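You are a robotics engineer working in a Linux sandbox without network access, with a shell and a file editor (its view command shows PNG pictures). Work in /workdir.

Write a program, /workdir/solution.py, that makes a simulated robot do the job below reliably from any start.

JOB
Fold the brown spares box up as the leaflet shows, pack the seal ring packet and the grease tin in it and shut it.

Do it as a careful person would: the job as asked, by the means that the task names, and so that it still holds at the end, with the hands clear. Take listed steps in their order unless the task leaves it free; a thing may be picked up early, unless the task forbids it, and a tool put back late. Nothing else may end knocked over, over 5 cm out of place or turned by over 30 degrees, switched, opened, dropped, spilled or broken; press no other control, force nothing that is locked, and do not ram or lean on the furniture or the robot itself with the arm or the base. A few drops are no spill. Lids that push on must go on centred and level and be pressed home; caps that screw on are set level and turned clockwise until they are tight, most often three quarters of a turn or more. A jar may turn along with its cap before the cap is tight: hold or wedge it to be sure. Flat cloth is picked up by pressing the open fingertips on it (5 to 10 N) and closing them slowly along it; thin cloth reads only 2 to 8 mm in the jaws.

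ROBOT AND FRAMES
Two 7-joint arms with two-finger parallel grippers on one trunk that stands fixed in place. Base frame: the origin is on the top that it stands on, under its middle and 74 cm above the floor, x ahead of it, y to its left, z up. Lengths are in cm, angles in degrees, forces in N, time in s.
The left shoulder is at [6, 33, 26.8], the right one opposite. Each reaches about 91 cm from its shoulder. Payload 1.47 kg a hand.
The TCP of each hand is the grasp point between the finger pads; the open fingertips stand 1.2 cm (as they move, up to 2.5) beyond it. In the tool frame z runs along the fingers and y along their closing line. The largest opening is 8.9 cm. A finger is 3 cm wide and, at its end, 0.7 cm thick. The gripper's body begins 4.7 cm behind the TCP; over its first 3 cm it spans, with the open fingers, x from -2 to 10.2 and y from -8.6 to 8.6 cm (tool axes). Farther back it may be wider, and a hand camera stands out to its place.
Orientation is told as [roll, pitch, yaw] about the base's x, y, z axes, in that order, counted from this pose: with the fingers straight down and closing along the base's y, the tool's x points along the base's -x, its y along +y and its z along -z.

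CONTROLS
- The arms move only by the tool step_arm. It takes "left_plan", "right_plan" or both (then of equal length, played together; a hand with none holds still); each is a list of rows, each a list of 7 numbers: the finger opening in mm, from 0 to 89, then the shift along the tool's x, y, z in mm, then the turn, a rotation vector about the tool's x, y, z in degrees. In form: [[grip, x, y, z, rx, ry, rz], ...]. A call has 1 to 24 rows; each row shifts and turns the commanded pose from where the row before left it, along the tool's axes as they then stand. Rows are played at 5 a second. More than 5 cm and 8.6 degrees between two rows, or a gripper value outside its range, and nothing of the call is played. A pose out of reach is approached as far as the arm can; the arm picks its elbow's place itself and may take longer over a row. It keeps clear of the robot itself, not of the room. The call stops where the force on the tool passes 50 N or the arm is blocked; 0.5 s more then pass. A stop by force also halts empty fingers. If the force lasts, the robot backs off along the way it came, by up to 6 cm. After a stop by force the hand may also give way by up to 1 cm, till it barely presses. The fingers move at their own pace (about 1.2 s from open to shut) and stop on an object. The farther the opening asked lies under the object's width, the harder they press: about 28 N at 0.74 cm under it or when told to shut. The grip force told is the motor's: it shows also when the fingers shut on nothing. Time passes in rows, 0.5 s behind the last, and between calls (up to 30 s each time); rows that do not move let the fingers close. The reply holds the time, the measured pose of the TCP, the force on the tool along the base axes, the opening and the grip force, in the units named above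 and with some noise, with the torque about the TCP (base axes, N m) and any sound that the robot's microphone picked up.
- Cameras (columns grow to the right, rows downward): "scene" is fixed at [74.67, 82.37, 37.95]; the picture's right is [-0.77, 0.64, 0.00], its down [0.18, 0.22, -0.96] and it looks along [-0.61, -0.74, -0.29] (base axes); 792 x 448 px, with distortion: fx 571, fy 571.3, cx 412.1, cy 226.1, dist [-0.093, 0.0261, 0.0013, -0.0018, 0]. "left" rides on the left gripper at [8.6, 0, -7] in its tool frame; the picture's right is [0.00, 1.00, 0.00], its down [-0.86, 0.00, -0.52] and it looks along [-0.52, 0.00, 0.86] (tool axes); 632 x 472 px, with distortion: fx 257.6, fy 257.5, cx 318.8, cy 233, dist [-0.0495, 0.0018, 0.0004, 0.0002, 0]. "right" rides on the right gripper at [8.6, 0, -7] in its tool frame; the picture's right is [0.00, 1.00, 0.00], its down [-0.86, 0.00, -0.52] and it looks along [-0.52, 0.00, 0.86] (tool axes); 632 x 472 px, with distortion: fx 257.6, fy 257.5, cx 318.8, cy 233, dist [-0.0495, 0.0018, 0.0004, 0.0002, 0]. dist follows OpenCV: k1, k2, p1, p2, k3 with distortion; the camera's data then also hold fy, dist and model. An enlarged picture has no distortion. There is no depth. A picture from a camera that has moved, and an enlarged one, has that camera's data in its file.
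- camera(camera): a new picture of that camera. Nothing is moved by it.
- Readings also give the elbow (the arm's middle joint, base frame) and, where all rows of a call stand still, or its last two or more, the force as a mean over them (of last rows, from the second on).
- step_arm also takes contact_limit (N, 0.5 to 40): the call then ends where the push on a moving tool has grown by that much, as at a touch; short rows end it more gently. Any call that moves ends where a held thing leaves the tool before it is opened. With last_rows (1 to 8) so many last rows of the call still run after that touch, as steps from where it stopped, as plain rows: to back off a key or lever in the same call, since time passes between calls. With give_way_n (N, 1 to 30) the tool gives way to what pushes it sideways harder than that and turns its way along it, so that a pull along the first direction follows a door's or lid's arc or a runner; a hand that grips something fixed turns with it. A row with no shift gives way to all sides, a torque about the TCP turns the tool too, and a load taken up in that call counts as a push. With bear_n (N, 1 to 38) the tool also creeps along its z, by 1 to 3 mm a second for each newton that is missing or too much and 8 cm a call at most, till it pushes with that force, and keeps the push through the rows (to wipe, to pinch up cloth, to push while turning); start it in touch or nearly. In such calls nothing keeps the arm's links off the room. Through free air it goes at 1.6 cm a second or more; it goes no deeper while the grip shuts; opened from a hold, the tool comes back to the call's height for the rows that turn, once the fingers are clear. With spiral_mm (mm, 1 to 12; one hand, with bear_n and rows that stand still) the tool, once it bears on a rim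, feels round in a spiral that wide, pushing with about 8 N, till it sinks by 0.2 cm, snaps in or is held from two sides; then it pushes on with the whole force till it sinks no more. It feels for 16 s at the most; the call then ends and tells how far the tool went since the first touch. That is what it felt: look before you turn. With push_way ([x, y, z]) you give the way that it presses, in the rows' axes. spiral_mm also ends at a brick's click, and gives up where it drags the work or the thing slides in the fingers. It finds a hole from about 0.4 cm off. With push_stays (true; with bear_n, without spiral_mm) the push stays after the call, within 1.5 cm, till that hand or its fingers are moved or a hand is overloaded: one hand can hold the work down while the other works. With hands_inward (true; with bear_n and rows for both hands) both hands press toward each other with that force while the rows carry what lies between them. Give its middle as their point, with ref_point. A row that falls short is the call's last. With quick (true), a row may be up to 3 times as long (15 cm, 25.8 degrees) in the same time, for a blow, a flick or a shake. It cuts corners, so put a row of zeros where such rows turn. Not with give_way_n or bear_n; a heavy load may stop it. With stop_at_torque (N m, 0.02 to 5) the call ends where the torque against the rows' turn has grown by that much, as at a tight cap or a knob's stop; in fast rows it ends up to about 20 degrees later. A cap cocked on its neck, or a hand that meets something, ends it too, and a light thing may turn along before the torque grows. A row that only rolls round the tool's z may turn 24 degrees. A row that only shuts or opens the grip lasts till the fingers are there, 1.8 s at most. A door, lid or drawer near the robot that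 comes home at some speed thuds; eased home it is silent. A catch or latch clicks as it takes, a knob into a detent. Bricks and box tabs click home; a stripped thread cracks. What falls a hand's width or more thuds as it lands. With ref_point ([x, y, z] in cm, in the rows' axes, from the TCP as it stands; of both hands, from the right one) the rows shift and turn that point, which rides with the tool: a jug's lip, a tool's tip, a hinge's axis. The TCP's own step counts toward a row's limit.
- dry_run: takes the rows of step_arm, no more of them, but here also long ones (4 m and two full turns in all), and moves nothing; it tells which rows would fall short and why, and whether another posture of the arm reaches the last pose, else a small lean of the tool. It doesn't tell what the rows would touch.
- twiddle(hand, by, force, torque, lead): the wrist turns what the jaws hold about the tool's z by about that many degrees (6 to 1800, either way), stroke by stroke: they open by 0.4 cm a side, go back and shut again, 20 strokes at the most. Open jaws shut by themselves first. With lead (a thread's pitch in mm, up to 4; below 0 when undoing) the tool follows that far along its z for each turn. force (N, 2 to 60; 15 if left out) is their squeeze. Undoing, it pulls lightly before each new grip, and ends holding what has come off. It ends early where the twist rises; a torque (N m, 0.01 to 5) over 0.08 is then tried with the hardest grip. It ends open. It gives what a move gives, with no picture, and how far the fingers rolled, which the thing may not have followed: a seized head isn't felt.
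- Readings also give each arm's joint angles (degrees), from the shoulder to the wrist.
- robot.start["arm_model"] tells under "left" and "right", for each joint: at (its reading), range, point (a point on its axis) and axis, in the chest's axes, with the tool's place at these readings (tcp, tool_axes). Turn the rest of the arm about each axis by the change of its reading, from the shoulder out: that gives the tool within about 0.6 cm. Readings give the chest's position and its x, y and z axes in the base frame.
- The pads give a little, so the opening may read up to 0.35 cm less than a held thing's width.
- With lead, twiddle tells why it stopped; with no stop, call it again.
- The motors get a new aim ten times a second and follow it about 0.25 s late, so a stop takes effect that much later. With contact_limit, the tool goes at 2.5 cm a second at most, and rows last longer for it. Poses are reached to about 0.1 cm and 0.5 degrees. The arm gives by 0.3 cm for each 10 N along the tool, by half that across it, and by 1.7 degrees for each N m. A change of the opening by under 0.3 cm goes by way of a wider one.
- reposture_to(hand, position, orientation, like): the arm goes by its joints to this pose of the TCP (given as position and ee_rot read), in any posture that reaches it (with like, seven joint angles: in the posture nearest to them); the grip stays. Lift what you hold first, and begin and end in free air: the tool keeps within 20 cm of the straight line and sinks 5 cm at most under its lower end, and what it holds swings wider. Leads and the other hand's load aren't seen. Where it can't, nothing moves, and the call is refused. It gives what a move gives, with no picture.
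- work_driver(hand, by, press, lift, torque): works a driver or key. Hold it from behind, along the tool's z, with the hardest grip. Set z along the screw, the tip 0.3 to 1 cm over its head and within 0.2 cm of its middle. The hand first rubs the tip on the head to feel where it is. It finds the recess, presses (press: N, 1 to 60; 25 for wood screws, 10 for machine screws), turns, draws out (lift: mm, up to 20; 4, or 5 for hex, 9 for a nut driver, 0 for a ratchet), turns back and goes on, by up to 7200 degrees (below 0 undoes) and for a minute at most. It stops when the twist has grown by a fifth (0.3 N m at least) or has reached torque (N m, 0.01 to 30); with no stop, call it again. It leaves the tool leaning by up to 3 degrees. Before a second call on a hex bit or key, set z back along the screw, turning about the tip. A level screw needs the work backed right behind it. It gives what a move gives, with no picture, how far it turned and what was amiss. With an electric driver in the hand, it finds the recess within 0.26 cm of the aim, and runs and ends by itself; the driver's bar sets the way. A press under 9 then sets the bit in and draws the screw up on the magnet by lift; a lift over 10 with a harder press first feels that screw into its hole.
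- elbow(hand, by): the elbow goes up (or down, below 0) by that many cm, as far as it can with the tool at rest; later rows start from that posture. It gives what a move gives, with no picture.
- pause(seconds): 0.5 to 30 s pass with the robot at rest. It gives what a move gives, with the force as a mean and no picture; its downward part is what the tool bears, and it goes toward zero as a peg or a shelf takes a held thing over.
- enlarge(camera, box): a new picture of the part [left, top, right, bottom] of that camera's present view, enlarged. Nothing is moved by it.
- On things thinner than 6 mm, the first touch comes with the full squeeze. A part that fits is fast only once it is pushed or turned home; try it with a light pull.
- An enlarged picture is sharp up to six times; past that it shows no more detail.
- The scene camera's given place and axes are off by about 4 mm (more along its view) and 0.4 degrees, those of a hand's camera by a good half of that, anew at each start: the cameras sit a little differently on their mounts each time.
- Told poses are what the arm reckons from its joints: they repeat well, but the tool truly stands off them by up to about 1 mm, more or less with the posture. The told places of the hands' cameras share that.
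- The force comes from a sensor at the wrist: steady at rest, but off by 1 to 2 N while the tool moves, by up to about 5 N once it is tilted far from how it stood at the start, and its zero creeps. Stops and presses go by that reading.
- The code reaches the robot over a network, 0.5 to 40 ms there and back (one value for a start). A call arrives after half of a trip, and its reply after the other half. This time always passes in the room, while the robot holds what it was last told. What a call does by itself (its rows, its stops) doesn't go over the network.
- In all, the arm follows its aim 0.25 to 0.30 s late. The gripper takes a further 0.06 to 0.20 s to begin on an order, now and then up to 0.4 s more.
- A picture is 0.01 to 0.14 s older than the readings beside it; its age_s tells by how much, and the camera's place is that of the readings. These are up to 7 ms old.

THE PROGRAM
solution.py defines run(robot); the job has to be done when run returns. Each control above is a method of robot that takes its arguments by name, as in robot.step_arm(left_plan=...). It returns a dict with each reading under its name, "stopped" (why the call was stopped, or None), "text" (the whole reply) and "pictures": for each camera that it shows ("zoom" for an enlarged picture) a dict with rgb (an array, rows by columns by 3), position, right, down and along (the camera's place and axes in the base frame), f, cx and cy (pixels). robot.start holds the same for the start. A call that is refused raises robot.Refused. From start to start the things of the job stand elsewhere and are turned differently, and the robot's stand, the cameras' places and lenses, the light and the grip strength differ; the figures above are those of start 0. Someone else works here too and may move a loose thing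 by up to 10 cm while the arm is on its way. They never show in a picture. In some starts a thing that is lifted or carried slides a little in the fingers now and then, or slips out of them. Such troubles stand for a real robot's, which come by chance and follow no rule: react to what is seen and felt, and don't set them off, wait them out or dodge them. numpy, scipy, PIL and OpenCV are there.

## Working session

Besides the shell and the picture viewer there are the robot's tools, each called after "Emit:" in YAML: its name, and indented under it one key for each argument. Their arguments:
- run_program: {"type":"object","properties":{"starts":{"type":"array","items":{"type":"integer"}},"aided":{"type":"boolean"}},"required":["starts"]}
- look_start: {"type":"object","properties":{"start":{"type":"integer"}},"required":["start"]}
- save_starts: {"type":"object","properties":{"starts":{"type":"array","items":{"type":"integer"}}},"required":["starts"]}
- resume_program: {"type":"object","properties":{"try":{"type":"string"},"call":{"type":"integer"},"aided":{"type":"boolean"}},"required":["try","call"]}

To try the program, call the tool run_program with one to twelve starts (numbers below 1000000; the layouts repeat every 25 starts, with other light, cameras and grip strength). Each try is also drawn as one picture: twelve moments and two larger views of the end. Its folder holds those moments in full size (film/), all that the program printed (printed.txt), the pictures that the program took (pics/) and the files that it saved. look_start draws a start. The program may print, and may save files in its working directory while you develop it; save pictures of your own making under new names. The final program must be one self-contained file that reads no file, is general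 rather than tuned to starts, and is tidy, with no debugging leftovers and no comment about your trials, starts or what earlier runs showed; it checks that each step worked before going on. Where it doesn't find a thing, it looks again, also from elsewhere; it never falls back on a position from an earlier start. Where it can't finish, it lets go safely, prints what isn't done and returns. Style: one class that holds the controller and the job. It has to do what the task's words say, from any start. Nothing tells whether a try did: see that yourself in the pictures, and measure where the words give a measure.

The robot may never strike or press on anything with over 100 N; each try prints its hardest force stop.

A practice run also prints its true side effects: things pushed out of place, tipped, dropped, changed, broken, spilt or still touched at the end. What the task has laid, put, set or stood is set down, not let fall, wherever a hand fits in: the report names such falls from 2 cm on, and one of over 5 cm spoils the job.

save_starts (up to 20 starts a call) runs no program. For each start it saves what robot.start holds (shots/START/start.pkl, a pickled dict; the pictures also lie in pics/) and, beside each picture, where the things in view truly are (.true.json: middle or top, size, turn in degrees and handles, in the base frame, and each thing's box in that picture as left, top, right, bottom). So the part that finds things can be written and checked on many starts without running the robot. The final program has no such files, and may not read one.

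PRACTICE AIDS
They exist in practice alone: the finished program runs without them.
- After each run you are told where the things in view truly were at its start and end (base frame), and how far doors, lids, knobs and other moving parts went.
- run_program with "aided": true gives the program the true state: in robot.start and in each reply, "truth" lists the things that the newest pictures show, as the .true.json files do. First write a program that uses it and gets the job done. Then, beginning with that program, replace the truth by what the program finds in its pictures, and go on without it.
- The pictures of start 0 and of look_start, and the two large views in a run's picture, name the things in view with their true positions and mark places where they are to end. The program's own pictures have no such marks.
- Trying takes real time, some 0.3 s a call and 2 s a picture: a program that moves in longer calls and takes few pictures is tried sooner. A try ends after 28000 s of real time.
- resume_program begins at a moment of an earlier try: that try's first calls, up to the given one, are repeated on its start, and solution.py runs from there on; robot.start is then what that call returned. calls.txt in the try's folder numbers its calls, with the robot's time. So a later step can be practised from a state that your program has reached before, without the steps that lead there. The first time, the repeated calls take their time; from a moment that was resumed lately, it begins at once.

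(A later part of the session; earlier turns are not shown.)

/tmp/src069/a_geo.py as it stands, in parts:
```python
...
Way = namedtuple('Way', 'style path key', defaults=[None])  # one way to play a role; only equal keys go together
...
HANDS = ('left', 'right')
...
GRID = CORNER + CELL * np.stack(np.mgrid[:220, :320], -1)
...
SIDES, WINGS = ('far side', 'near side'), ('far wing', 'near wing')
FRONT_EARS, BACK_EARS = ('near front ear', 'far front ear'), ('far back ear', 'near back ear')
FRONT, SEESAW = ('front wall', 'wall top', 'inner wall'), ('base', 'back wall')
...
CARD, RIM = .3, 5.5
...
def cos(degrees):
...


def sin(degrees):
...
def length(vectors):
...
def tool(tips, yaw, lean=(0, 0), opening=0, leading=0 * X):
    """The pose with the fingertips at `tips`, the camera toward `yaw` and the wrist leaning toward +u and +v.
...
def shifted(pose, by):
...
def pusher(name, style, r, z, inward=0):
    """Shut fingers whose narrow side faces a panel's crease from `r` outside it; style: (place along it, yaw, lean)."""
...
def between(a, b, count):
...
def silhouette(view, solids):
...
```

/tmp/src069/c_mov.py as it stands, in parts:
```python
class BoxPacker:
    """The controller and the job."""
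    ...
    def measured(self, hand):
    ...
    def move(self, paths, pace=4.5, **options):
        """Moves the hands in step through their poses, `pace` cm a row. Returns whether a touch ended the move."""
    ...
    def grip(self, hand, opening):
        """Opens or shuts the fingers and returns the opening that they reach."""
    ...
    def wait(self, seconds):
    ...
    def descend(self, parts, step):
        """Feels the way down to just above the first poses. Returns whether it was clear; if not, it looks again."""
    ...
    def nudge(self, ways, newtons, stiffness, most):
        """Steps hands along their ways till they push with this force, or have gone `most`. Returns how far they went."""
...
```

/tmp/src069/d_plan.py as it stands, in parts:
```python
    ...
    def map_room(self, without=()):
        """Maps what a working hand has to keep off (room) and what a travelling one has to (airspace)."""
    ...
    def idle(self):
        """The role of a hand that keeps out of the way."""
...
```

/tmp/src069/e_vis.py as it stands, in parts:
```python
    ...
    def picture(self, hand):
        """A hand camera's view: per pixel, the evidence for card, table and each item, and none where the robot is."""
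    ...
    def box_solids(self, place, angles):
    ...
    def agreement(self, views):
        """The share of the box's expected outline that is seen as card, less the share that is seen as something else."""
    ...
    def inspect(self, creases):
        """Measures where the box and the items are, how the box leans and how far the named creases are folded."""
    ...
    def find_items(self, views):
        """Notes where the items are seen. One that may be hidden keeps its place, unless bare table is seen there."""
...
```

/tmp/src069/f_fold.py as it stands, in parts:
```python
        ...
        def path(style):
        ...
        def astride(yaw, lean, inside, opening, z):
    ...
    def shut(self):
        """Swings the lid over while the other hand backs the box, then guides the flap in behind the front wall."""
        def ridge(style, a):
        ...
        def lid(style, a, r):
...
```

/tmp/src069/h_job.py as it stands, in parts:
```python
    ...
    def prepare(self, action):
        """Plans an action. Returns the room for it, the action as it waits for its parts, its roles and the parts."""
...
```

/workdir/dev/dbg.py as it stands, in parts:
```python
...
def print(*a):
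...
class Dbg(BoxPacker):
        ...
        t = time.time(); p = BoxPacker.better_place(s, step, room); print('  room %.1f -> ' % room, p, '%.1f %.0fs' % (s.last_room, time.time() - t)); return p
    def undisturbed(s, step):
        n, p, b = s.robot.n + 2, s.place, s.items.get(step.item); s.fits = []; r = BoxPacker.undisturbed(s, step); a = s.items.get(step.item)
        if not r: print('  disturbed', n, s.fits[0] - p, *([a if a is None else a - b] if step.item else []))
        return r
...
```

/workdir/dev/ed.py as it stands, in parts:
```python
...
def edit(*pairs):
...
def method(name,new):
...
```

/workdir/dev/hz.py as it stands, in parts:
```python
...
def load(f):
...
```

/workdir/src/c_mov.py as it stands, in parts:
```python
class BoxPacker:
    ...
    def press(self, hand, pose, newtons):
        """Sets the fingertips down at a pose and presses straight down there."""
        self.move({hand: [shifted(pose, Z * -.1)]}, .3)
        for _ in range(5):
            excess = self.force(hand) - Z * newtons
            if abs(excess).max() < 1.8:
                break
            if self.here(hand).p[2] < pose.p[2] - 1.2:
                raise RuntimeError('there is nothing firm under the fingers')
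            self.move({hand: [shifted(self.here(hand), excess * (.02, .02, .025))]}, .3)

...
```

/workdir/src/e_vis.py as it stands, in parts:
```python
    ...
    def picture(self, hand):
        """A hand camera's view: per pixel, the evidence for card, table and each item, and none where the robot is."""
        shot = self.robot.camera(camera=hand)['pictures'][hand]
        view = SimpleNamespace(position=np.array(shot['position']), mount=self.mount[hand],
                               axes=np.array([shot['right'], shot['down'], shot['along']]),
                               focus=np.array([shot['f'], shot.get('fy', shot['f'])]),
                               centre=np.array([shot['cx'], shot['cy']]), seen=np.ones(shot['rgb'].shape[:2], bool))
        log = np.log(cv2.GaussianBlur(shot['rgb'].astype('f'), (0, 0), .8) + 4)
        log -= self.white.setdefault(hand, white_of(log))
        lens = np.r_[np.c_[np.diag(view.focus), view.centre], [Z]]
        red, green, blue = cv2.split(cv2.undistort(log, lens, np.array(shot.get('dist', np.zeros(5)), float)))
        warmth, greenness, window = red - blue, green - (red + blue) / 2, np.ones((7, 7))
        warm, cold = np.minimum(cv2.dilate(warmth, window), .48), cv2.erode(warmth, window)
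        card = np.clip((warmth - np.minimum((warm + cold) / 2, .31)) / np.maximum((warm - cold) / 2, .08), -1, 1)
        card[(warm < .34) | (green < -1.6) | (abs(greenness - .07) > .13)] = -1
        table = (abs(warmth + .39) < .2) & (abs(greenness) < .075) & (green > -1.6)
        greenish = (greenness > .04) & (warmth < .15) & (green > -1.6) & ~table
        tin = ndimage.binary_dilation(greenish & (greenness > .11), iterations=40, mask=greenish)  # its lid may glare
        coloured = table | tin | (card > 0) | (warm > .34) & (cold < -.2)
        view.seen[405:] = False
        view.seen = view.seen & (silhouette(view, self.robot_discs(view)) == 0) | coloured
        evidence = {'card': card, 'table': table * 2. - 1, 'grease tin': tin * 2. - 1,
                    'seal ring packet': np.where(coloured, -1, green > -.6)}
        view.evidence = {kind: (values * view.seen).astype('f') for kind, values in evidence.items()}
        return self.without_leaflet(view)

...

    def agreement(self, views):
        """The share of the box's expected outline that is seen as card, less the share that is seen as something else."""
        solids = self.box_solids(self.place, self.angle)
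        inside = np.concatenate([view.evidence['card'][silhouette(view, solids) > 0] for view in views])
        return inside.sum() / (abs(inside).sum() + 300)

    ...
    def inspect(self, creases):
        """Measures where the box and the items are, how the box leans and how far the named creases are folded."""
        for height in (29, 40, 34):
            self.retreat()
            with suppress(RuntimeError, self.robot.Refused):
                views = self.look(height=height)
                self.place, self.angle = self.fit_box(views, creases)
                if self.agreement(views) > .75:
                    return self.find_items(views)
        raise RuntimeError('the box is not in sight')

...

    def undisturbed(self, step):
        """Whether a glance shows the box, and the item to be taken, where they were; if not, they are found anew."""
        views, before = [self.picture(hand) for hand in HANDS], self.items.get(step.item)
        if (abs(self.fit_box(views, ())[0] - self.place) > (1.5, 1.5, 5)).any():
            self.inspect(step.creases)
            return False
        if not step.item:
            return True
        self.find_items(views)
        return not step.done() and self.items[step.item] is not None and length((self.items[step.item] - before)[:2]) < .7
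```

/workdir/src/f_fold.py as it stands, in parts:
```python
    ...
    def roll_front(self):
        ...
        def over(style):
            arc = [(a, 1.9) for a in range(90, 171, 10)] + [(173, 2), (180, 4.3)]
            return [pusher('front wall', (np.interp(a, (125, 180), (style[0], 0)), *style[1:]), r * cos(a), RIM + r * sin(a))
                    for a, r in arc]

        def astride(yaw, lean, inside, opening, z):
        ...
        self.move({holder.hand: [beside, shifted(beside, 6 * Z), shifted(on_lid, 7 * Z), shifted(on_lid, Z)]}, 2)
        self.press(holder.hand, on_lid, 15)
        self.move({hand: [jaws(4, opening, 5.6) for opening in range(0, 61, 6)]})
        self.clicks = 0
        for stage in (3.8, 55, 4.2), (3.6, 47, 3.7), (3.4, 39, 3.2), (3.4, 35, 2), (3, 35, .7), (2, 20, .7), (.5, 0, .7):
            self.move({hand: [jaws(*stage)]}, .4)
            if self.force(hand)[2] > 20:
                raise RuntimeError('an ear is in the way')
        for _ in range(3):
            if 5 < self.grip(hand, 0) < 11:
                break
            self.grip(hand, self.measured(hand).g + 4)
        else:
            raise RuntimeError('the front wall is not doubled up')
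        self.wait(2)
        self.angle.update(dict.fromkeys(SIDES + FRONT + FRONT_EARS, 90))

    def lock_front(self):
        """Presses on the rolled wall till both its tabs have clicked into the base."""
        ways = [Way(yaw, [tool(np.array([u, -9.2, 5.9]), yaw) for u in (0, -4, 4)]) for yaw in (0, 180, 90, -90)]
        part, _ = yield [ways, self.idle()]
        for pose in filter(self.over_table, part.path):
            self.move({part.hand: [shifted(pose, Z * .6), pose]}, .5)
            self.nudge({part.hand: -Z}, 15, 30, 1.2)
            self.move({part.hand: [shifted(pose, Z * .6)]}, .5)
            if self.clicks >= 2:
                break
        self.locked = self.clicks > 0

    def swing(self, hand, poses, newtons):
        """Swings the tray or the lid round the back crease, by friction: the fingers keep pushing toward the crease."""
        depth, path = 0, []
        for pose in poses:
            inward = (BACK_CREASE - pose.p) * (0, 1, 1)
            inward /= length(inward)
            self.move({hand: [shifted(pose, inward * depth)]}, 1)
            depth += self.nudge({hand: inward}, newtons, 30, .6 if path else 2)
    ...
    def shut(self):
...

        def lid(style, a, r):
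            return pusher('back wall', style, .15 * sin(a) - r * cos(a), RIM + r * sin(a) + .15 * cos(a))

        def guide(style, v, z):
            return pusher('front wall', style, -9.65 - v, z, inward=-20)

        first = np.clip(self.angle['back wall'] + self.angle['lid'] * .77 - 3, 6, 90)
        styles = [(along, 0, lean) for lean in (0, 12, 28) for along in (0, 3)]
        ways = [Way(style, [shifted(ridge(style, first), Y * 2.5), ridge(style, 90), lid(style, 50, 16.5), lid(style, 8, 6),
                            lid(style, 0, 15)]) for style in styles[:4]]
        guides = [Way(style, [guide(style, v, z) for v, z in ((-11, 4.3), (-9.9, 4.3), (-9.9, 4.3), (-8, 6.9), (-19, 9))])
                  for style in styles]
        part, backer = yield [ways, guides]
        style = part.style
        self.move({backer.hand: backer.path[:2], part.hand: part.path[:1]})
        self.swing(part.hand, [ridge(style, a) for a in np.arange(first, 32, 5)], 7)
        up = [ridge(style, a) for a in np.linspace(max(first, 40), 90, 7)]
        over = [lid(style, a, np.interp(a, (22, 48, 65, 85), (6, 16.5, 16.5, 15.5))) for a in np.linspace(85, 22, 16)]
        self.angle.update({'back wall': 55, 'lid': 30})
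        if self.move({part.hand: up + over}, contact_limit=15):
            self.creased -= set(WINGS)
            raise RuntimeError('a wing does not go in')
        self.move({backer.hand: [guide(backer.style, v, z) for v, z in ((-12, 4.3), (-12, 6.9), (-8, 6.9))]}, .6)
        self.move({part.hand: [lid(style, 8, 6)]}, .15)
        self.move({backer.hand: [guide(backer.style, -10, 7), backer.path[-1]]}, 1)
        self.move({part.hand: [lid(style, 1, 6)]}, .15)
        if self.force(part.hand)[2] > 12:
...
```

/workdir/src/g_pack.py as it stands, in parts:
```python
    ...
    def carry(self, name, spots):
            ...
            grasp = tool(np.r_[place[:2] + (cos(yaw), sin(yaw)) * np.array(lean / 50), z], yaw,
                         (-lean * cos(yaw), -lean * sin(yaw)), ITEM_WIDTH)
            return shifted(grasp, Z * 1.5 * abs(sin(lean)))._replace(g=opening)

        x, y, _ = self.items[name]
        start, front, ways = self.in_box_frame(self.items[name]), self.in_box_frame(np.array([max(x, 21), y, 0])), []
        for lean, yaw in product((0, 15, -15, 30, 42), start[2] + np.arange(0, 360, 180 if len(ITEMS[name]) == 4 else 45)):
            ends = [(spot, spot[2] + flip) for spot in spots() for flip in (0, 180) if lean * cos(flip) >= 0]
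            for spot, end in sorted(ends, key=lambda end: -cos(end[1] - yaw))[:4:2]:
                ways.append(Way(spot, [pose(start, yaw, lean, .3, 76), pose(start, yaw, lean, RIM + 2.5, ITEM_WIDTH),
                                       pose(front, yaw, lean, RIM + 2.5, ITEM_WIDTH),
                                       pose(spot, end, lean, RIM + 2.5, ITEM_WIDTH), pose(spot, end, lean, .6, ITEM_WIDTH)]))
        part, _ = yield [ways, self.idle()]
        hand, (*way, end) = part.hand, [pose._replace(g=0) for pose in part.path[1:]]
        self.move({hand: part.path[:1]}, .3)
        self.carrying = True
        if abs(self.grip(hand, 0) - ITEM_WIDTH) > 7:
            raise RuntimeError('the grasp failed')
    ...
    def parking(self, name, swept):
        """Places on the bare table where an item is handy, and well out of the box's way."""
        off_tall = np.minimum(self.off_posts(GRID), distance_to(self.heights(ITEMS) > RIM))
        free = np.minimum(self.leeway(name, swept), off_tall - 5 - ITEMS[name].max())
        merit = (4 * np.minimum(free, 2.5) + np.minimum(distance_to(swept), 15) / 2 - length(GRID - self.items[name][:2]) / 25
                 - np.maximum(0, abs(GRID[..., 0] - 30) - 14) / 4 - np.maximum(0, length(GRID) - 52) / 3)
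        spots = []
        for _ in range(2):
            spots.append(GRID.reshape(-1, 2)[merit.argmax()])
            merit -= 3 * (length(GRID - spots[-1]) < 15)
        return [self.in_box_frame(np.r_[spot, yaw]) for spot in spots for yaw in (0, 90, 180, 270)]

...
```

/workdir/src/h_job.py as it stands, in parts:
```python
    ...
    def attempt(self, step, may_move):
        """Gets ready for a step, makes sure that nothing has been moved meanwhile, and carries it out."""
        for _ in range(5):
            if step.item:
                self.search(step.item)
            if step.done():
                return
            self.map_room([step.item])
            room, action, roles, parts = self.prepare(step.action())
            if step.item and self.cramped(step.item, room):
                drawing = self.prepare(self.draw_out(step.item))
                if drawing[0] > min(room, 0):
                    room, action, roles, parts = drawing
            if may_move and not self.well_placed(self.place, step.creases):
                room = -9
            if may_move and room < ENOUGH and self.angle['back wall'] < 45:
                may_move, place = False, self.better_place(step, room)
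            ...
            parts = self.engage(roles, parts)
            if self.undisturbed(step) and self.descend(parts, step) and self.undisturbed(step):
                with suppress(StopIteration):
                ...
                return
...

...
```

```bash
cd /workdir && python3 - <<'E'
exec(open('dev/ed.py').read())
edit("""        greenish = (greenness > .04) & (warmth < .15) & (green > -1.6) & ~table
""","""        greenish = (greenness > np.where(green > -1.6, .04, .2)) & (warmth < .15) & ~table
""",
"""            for spot, end in sorted(ends, key=lambda end: -cos(end[1] - yaw))[:4:2]:
""","""            ends.sort(key=lambda end: -cos(end[1] - yaw))
            for k in sorted(np.unique([spot[:2] for spot, _ in ends], True, axis=0)[1])[:4]:
                spot, end = ends[k]
""",
"""        spots = []
        for _ in range(2):
            spots.append(GRID.reshape(-1, 2)[merit.argmax()])
            merit -= 3 * (length(GRID - spots[-1]) < 15)
""","""        spots, least = [], merit.max() - 6
        while len(spots) < 4 and merit.max() > least:
            spots.append(GRID.reshape(-1, 2)[merit.argmax()])
            merit -= np.interp(length(GRID - spots[-1]), (8, 40), (6, 0))
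""")
method('undisturbed','''
    def undisturbed(self, step, tolerance):
        """Whether a glance shows the box, and the item to be taken, where they were; if not, they are found anew."""
        views, before = [self.picture(hand) for hand in HANDS], self.items.get(step.item)
        if self.share_of(views, 'table') > tolerance:
            self.inspect(step.creases)
            return False
        if not step.item:
            return True
        self.find_items(views)
        return not step.done() and self.items[step.item] is not None and length((self.items[step.item] - before)[:2]) < .7
''')
method('agreement','''
    def share_of(self, views, kind):
        """The share of the box's expected outline in which `kind` is seen."""
        solids = self.box_solids(self.place, self.angle)
        inside = np.concatenate([view.evidence[kind][silhouette(view, solids) > 0] for view in views])
        return inside.clip(0).sum() / (abs(inside).sum() + 300)
''')
edit("if self.agreement(views) > .75:","if self.share_of(views, 'card') > .86:",
"""        for _ in range(5):
            if step.item:""","""        for tolerance in .05, .05, .12, .2, .4, .6:
            if step.item:""",
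"if self.undisturbed(step) and self.descend(parts, step) and self.undisturbed(step):","if self.undisturbed(step, tolerance) and self.descend(parts, step) and self.undisturbed(step, tolerance):",
# roll
"""            arc = [(a, 1.9) for a in range(90, 171, 10)] + [(173, 2), (180, 4.3)]
            return [pusher('front wall', (np.interp(a, (125, 180), (style[0], 0)), *style[1:]), r * cos(a), RIM + r * sin(a))
                    for a, r in arc]
""","""            arc = [(a, np.interp(a, (120, 150), (2.3, 1.9)), 1) for a in range(90, 171, 10)] + [(163, 2.5, 1), (180, 4.3, 0)]
            return [pusher('front wall', (style[0] * aside, *style[1:]), r * cos(a), RIM + r * sin(a)) for a, r, aside in arc]
""",
"""        for _ in range(3):
            if 5 < self.grip(hand, 0) < 11:
                break
            self.grip(hand, self.measured(hand).g + 4)
        else:
            raise RuntimeError('the front wall is not doubled up')
        self.wait(2)
        self.angle.update(dict.fromkeys(SIDES + FRONT + FRONT_EARS, 90))
""","""        self.double_up(hand)

    def double_up(self, hand):
        \"\"\"Pinches the rolled wall flat. Its tabs drag on the base, so that may take several goes.\"\"\"
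        for _ in range(7):
            if self.grip(hand, 0) < 11:
                break
            self.grip(hand, self.measured(hand).g + 4)
        if not 5 < self.grip(hand, 0) < 15:
            raise RuntimeError('the front wall is not doubled up')
        self.wait(2)
        self.angle.update(dict.fromkeys(SIDES + FRONT + FRONT_EARS, 90))
""",
# shut
"""        def lid(style, a, r):
            return pusher('back wall', style, .15 * sin(a) - r * cos(a), RIM + r * sin(a) + .15 * cos(a))
""","""        def lid(style, a, r):
            leaning = np.interp(a, (50, 85), (0, -20)) * (r < 8)
            return pusher('back wall', style, .15 * sin(a) - r * cos(a), RIM + r * sin(a) + .15 * cos(a), leaning)
""",
"ridge(style, 90), lid(style, 50, 16.5), lid(style, 8, 6),","ridge(style, 90), lid(style, 85, 3.5), lid(style, 8, 6),",
"""        up = [ridge(style, a) for a in np.linspace(max(first, 40), 90, 7)]
        over = [lid(style, a, np.interp(a, (22, 48, 65, 85), (6, 16.5, 16.5, 15.5))) for a in np.linspace(85, 22, 16)]
""","""        up = [ridge(style, a) for a in np.linspace(max(first, 40), 90, 7)] + [lid(style, 78, 15.5)]
        over = [lid(style, a, r) for a, r in np.linspace((85, 3.5), (22, 6), 10)]
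""")
E
python3 /tmp/t9.py | sed 's/array//g' | tail -7; grep -B1 "SHUT THE" runs/063_start20/log.txt | cut -c1-100; dev/c 063 20 | cut -c1-200
```

```text
[([ 39.5, -42.5,   0. ]), ([43. , 23.5,  0. ]), ([ 16., -65.,   0.])]
left 1.4 [[  53.4  -16.4  -10.8  158.1 -160.9  -31.9  104.1]] [([15.7, 14. , 10.6]), ([21.1, 14. , 10.6]), ([43. , 23.8, 10.6])] [14.5 10.5 15.1 16.2  1.5  1.5  1.5]
left 0.3 [[ -0.2  50.6  94.5 145.9 127.1 -72.9  33.1]] [([15.5, 13.5, 10.6]), ([20.9, 13.5, 10.6]), ([43. , 23.2, 10.6])] [14.8 12.2 15.5 16.   3.8  0.3  3.2]
left -0.1 [[ 24.5 -23.   53.5 154.8   3.4  65.9 146.3]] [([15.5, 13.2, 10.7]), ([20.9, 13.2, 10.7]), ([43. , 23. , 10.7])] [15.2 12.7 15.5 15.7  2.2 -0.1  3. ]
right 2.8 [[ 71.6  11.2   6.9 125.   -1.9  43.9   2.8]] [([15.6, 13.7, 10.2]), ([21. , 13.7, 10.2]), ([43. , 23.5, 10.2])] [14.8 10.9 15.1 16.3  7.   4.6  7. ]
right 2.8 [[ 31.1  16.7  48.8 124.5 -17.6  45.7  14.1]] [([15.6, 13.7, 10.2]), ([21. , 13.7, 10.2]), ([43. , 23.5, 10.2])] [14.8 10.9 15.1 16.3  7.   3.   6.7]
right 2.8 [[124.8  16.4 -47.8 124.5  17.1  45.6 -11. ]] [([15.6, 13.7, 10.2]), ([21. , 13.7, 10.2]), ([43. , 23.5, 10.2])] [14.8 10.9 15.1 16.3  7.   5.   7. ]
  #566 t963 [ 26.4  -7.2 -14.2] err [-0.2 -0.   0.2] 
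SHUT THE LID
== 20 #19 @19,-10,-2 g? 
move box: #127 @25,-6,-18 #154 nS=74/73 nFE=84/83 
raise wings: #413 @25,-6,-18 fG=52/56 nG=18/16 
raise wings: #438 @26,-7,-16 BW=2/4 nG=48/49 
pack packet: r0.4 #539 
shut lid: #615 BW=90/88 L=91/92 FL=89/88 nBE=96/91 The box is folded, packed and shut. END t1051 real 1075 cpu 57
```

```bash
cd /workdir && python3 - <<'E'
exec(open('dev/ed.py').read())
method('lock_front','''
    def lock_front(self):
        """Presses on the doubled wall till both its tabs have clicked into the base."""
        ways = [Way(None, [tool(np.array([0, -9.2, z]), yaw, opening=34) for z in (1, 7)]
                    + [tool(np.array([u, -9.2, 6.5]), yaw) for u in (0, -4, 4)]) for yaw in (0, 180)]
        part, _ = yield [ways, self.idle()]
        hand, (astride, above, *tops) = part.hand, part.path
        self.double_up(hand)
        self.grip(hand, astride.g)
        self.move({hand: [above]}, 2)
        self.grip(hand, 0)
        for top in filter(self.over_table, tops):
            self.move({hand: [top, shifted(top, Z * -.6)]}, .5)
            self.nudge({hand: -Z}, 15, 30, 1.2)
            self.move({hand: [top]}, .5)
            if self.clicks >= 2:
                break
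        self.locked = self.clicks > 0
''')
edit("""    def undisturbed(s, step):
        n, p, b = s.robot.n + 2, s.place, s.items.get(step.item); s.fits = []; r = BoxPacker.undisturbed(s, step); a = s.items.get(step.item)
        if not r: print('  disturbed', n, s.fits[0] - p,""","""    def undisturbed(s, step, tol):
        n, p, b = s.robot.n + 2, s.place, s.items.get(step.item); s.fits = []; r = BoxPacker.undisturbed(s, step, tol); a = s.items.get(step.item)
        if not r: print('  disturbed', n, s.place - p,""")
E
cat > /tmp/x1.py <<'E'
_mv=Dbg.move
def mv(s,paths,*a,**kw):
    if kw.get('contact_limit')!=15: return _mv(s,paths,*a,**kw)
    (h,P),=paths.items()
    for k,p in enumerate(P):
        for q in (between(P[k-1],p,4) if k==8 else [p]):
            if _mv(s,{h:[q]},*a,**kw): return True
            if k in (6,7,8): s.robot.camera(camera='scene')
    return False
Dbg.move=mv
E
bash dev/mk 1 runs/063_start20/s566.st /tmp/x1.py
```

```text
(no output)
```

Emit:
resume_program:
  try: "063_start20"
  call: 566
  aided: true

```text
start 20: the program ran to its end; ended at 1067 s after 75 calls; force stops 0; side effects: none; picture: runs/070_start20/film.png
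truly, at the start (base frame, cm): brown spares box middle [19.4, -10.0, 0.2], turned -2.0 degrees; seal ring packet middle [18.4, -51.5, 0.9], turned 145.0 degrees; brown spares box inside top [19.4, -9.9, 0.3], turned -2.0 degrees; grease tin middle [25.7, -36.9, 0.9], turned 155.0 degrees; brown spares box right back ear middle [31.7, 1.8, 0.2], turned to 0.0 degrees (shut 90.0, open 0.0); brown spares box right side middle [31.2, -10.5, 0.2], turned to 0.0 degrees (shut 90.0, open 0.0); brown spares box right lid wing middle [31.1, 14.0, 0.2], turned to 0.0 degrees (shut 90.0, open 0.0); brown spares box back wall middle [19.9, 2.3, 0.2], turned to -0.0 degrees (shut 90.0, open 0.0); brown spares box right front ear middle [30.8, -22.7, 0.2], turned to -0.0 degrees (shut 90.0, open 0.0); marker pen middle [-15.0, -54.0, 0.9], turned 110.0 degrees; parts bin middle [-19.0, -91.0, 6.3], turned 90.0 degrees; brown spares box lid middle [20.3, 14.1, 0.2], turned to 0.0 degrees (shut 90.0, open 0.0)
truly, at the end (base frame, cm): brown spares box lid flap middle [24.5, -16.0, 5.8], turned to 95.2 degrees (shut 90.0, open 0.0); brown spares box lid middle [26.9, -7.1, 6.7], turned to 81.9 degrees (shut 90.0, open 0.0); brown spares box wall top middle [24.3, -16.7, 5.5], turned to 80.6 degrees (shut 90.0, open 0.0); brown spares box right lid wing middle [35.1, -10.0, 4.7], turned to 90.2 degrees (shut 90.0, open 0.0); brown spares box inner wall middle [24.4, -16.4, 3.0], turned to 98.5 degrees (shut 90.0, open 0.0); brown spares box front wall middle [24.3, -17.0, 2.8], turned to 89.5 degrees (shut 90.0, open 0.0); brown spares box right side middle [35.6, -10.0, 2.8], turned to 89.1 degrees (shut 90.0, open 0.0); brown spares box left lid wing middle [16.4, -4.7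, 6.9], turned to -3.1 degrees (shut 90.0, open 0.0); brown spares box back wall middle [29.2, 1.7, 2.8], turned to 90.0 degrees (shut 90.0, open 0.0); brown spares box left side middle [17.8, -5.3, 2.8], turned to 89.0 degrees (shut 90.0, open 0.0)
truly, parts that move: brown spares box right back ear turns from 90 (shut) to 0 (open) degrees: 0 at the start, 0 to 93.2 on the way, 91.9 at the end; brown spares box right side turns from 90 (shut) to 0 (open) degrees: 0 at the start, 0 to 89.9 on the way, 89.1 at the end; brown spares box right lid wing turns from 90 (shut) to 0 (open) degrees: 0 at the start, 0 to 167.4 on the way, 90.2 at the end; brown spares box back wall turns from 90 (shut) to 0 (open) degrees: -0 at the start, -1.4 to 90.6 on the way, 90 at the end; brown spares box right front ear turns from 90 (shut) to 0 (open) degrees: -0 at the start, -0 to 94.3 on the way, 89.6 at the end; brown spares box lid turns from 90 (shut) to 0 (open) degrees: 0 at the start, -3.8 to 88.6 on the way, 81.9 at the end; brown spares box left front ear turns from 90 (shut) to 0 (open) degrees: 82.5 at the start, 82.5 to 108.3 on the way, 89.6 at the end; brown spares box left back ear turns from 90 (shut) to 0 (open) degrees: 94.7 at the start, 93.1 to 94.7 on the way, 93.3 at the end
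```

```bash
cd /workdir; dev/f 070_start20 "SHUT THE" 1 90 | cut -c1-120 | (head -3; tail -38)
```

```text
SHUT THE LID
  room 2.8 [(l, (3, 0, 0)), (r, (3, 0, 12))]
579 l[-0.4 -0. -0.1] r[0.4 0.3 0.2] [0.2 0. -0.2]
```

```bash
cd /workdir && dev/f 070_start20 "SHUT THE" 1 90 | cut -c1-120 | tail -n +18 | head -42; ls runs/070_start20/pics | grep scene
```

```text
594 l[-0.4 7.1 1.5] r[-0.1 -8.6 1.6] FL=82 [0.2 0. -0.2]
595 l[0.4 12.2 4.] r[-0.2 -9.9 1.8] L=1 [0.2 0. -0.2]
596 l[-0.1 8.2 2.8] r[-0.1 -9.7 1.9] [0.2 0. -0.2]
597 l[-0.3 7.4 2.3] r[0.1 -9.2 1.7] [0.2 0. -0.2]
598 l[-0.3 11.3 4.7] r[-0.2 -9. 1.6] L=3 [0.2 0. -0.2]
599 l[-0.5 7.2 2.8] r[-0.2 -8.9 1.7] [0.2 0. -0.2]
600 l[-0.1 7.1 4.6] r[0.2 -8.7 1.7] L=34 FL=75 [0.2 0. -0.2]
601 l[0.6 3.8 3.5] r[0.6 -5. 0.9] L=46 [0.2 0. -0.2]
602 l[-0.5 0.5 -0.4] L=31 [0.2 0. -0.2]
603 l[-0.2 0.5 0.2] [0.2 0. -0.2]
604 l[0. 0.3 -0.4] BW=48 [0.2 -0.1 -0.2]
605 l[0.2 0. -0.4] L=34 [0.2 -0.1 -0.2]
606 l[-0.1 -0.1 -0.2] L=37 [0.2 -0.1 -0.2]
608 l[0. 0.3 -0.3] BW=68 L=40 [0.3 -0.1 -0.2]
610 l[0.7 -0.1 0.2] [0.3 -0.1 -0.2]
612 l[0.4 0.4 -0.3] BW=71 [0.3 -0.1 -0.2]
614 l[0.3 -0. 0.] BW=74 [0.3 -0.1 -0.2]
616 l[0.6 -0.2 0.6] BW=76 L=37 [0.3 -0.1 -0.2]
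618 l[0.7 0.5 -0.4] BW=79 L=35 [0.3 -0.1 -0.2]
619 l[0.8 0.4 0.] BW=82 [0.3 -0.1 -0.2]
620 l[-0.4 0.9 -0.6] BW=86 [0.3 -0.1 -0.2]
621 l[-0.3 0.4 0.4] BW=88 [0.3 -0.1 -0.2]
622 l[0.2 1.1 0.5] L=38 [0.3 -0.1 -0.2]
623 l[-0.1 2.1 0.5] L=45 [0.3 -0.1 -0.2]
624 l[-0.1 2.4 1.1] BW=91 L=52 [0.3 -0.1 -0.2]
625 l[-0.2 1.4 1.9] L=58 [0.3 -0.1 -0.2]
626 l[0. 1.5 1.] L=66 [0.3 -0.1 -0.2]
627 l[-2.1 3.8 6.3] r[0.8 -1.9 0.] L=63 FL=92 [0.3 -0.2 -0.2]
628 l[-1.4 1.2 8.3] r[-0.4 -2.3 0.1] L=76 FL=115 [0.4 -0.3 -0.2]
629 l[0.7 -0.1 2.7] r[0.1 0.3 0.1] L=80 FL=96 [0.4 -0.3 -0.2]
630 l[-0.5 1.1 6.] L=85 nG=-6 [0.4 -0.3 -0.2]
631 l[-1.2 1.5 4.7] L=88 FL=92 nG=-13 [0.3 -0.4 -0.8]
  #641 t1067 [26.1 -7.2 -15.9] err [-0.6 0.4 -0.9] B=8/0 FW=90/90 WT=90/81 IW=90/98 BW=99/90 L=75/82 FL=85/95 fS=90/89 f
END t1067 real 182 cpu 3
664_scene.json
664_scene.png
666_scene.json
666_scene.png
668_scene.json
668_scene.png
670_scene.json
670_scene.png
672_scene.json
672_scene.png
674_scene.json
674_scene.png
```

```bash
cd /workdir && python3 - <<'E'
import cv2,numpy as np,glob
d='runs/070_start20/pics/'
ims=[cv2.imread(d+'%d_scene.png'%k)[60:380,180:520] for k in (664,666,670,674)]
last=sorted(glob.glob(d+'*_left.png')+glob.glob(d+'*_right.png'))
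print(last)
a=np.hstack([cv2.resize(i,(425,400)) for i in ims]); b=np.hstack([cv2.resize(cv2.imread(f),(425,318)) for f in (last[-6],last[-5],last[-2],last[-1])])
cv2.imwrite('/tmp/a.png',np.vstack([a,b]))
E
grep -o "nG=[-0-9/]*" runs/063_start20/log.txt | tr '\n' ' '
```

```text
['runs/070_start20/pics/622_right.png', 'runs/070_start20/pics/630_left.png', 'runs/070_start20/pics/631_right.png', 'runs/070_start20/pics/633_left.png', 'runs/070_start20/pics/634_right.png', 'runs/070_start20/pics/697_left.png', 'runs/070_start20/pics/698_right.png']
nG=13 nG=16 nG=18/16 nG=24 nG=86 nG=49 nG=48/49 nG=159 nG=94 nG=94/94 
```

View /tmp/a.png

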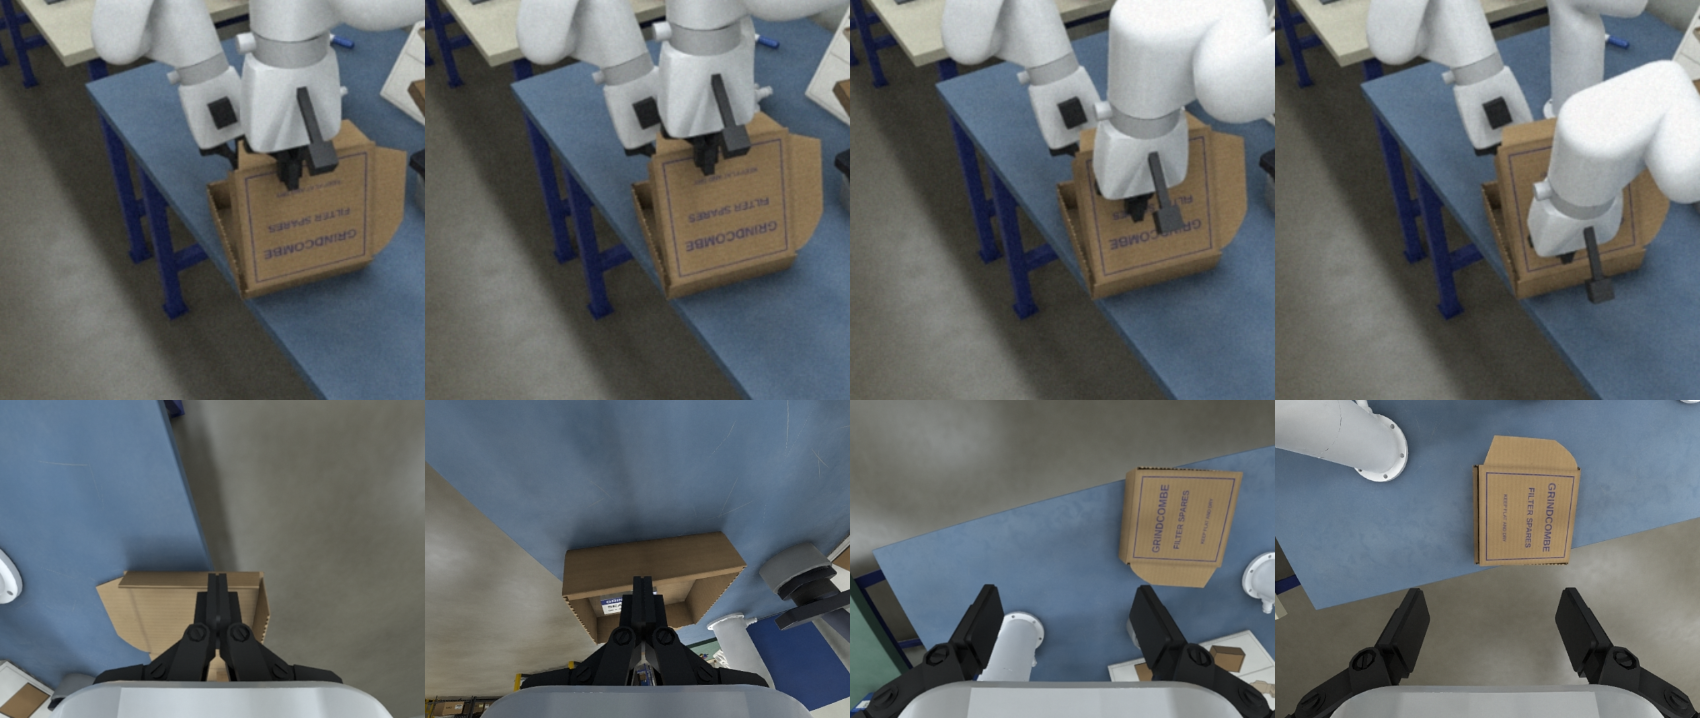

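```bash
cd /workdir && bash dev/mk; rm -rf /tmp/src071; cp -r src /tmp/src071; python3 - <<'E'
import sys; sys.path.insert(0,'/workdir/dev')
from hz import *
for f in ('069_start37/s395','069_start43/s542','069_start40/s397'):
    b=load(f'runs/{f}.st'); b.map_room(); print(b.prepare(b.lock_front())[0])
for f in ('069_start40/s745','069_start43/s885','069_start36/s894'):
    b=load(f'runs/{f}.st'); b.map_room(); print(b.prepare(b.shut())[0])
E
```

```text
3.0
2.8
2.8
1.0028668645893397
-0.28580715633079734
0.5272413544235945
```

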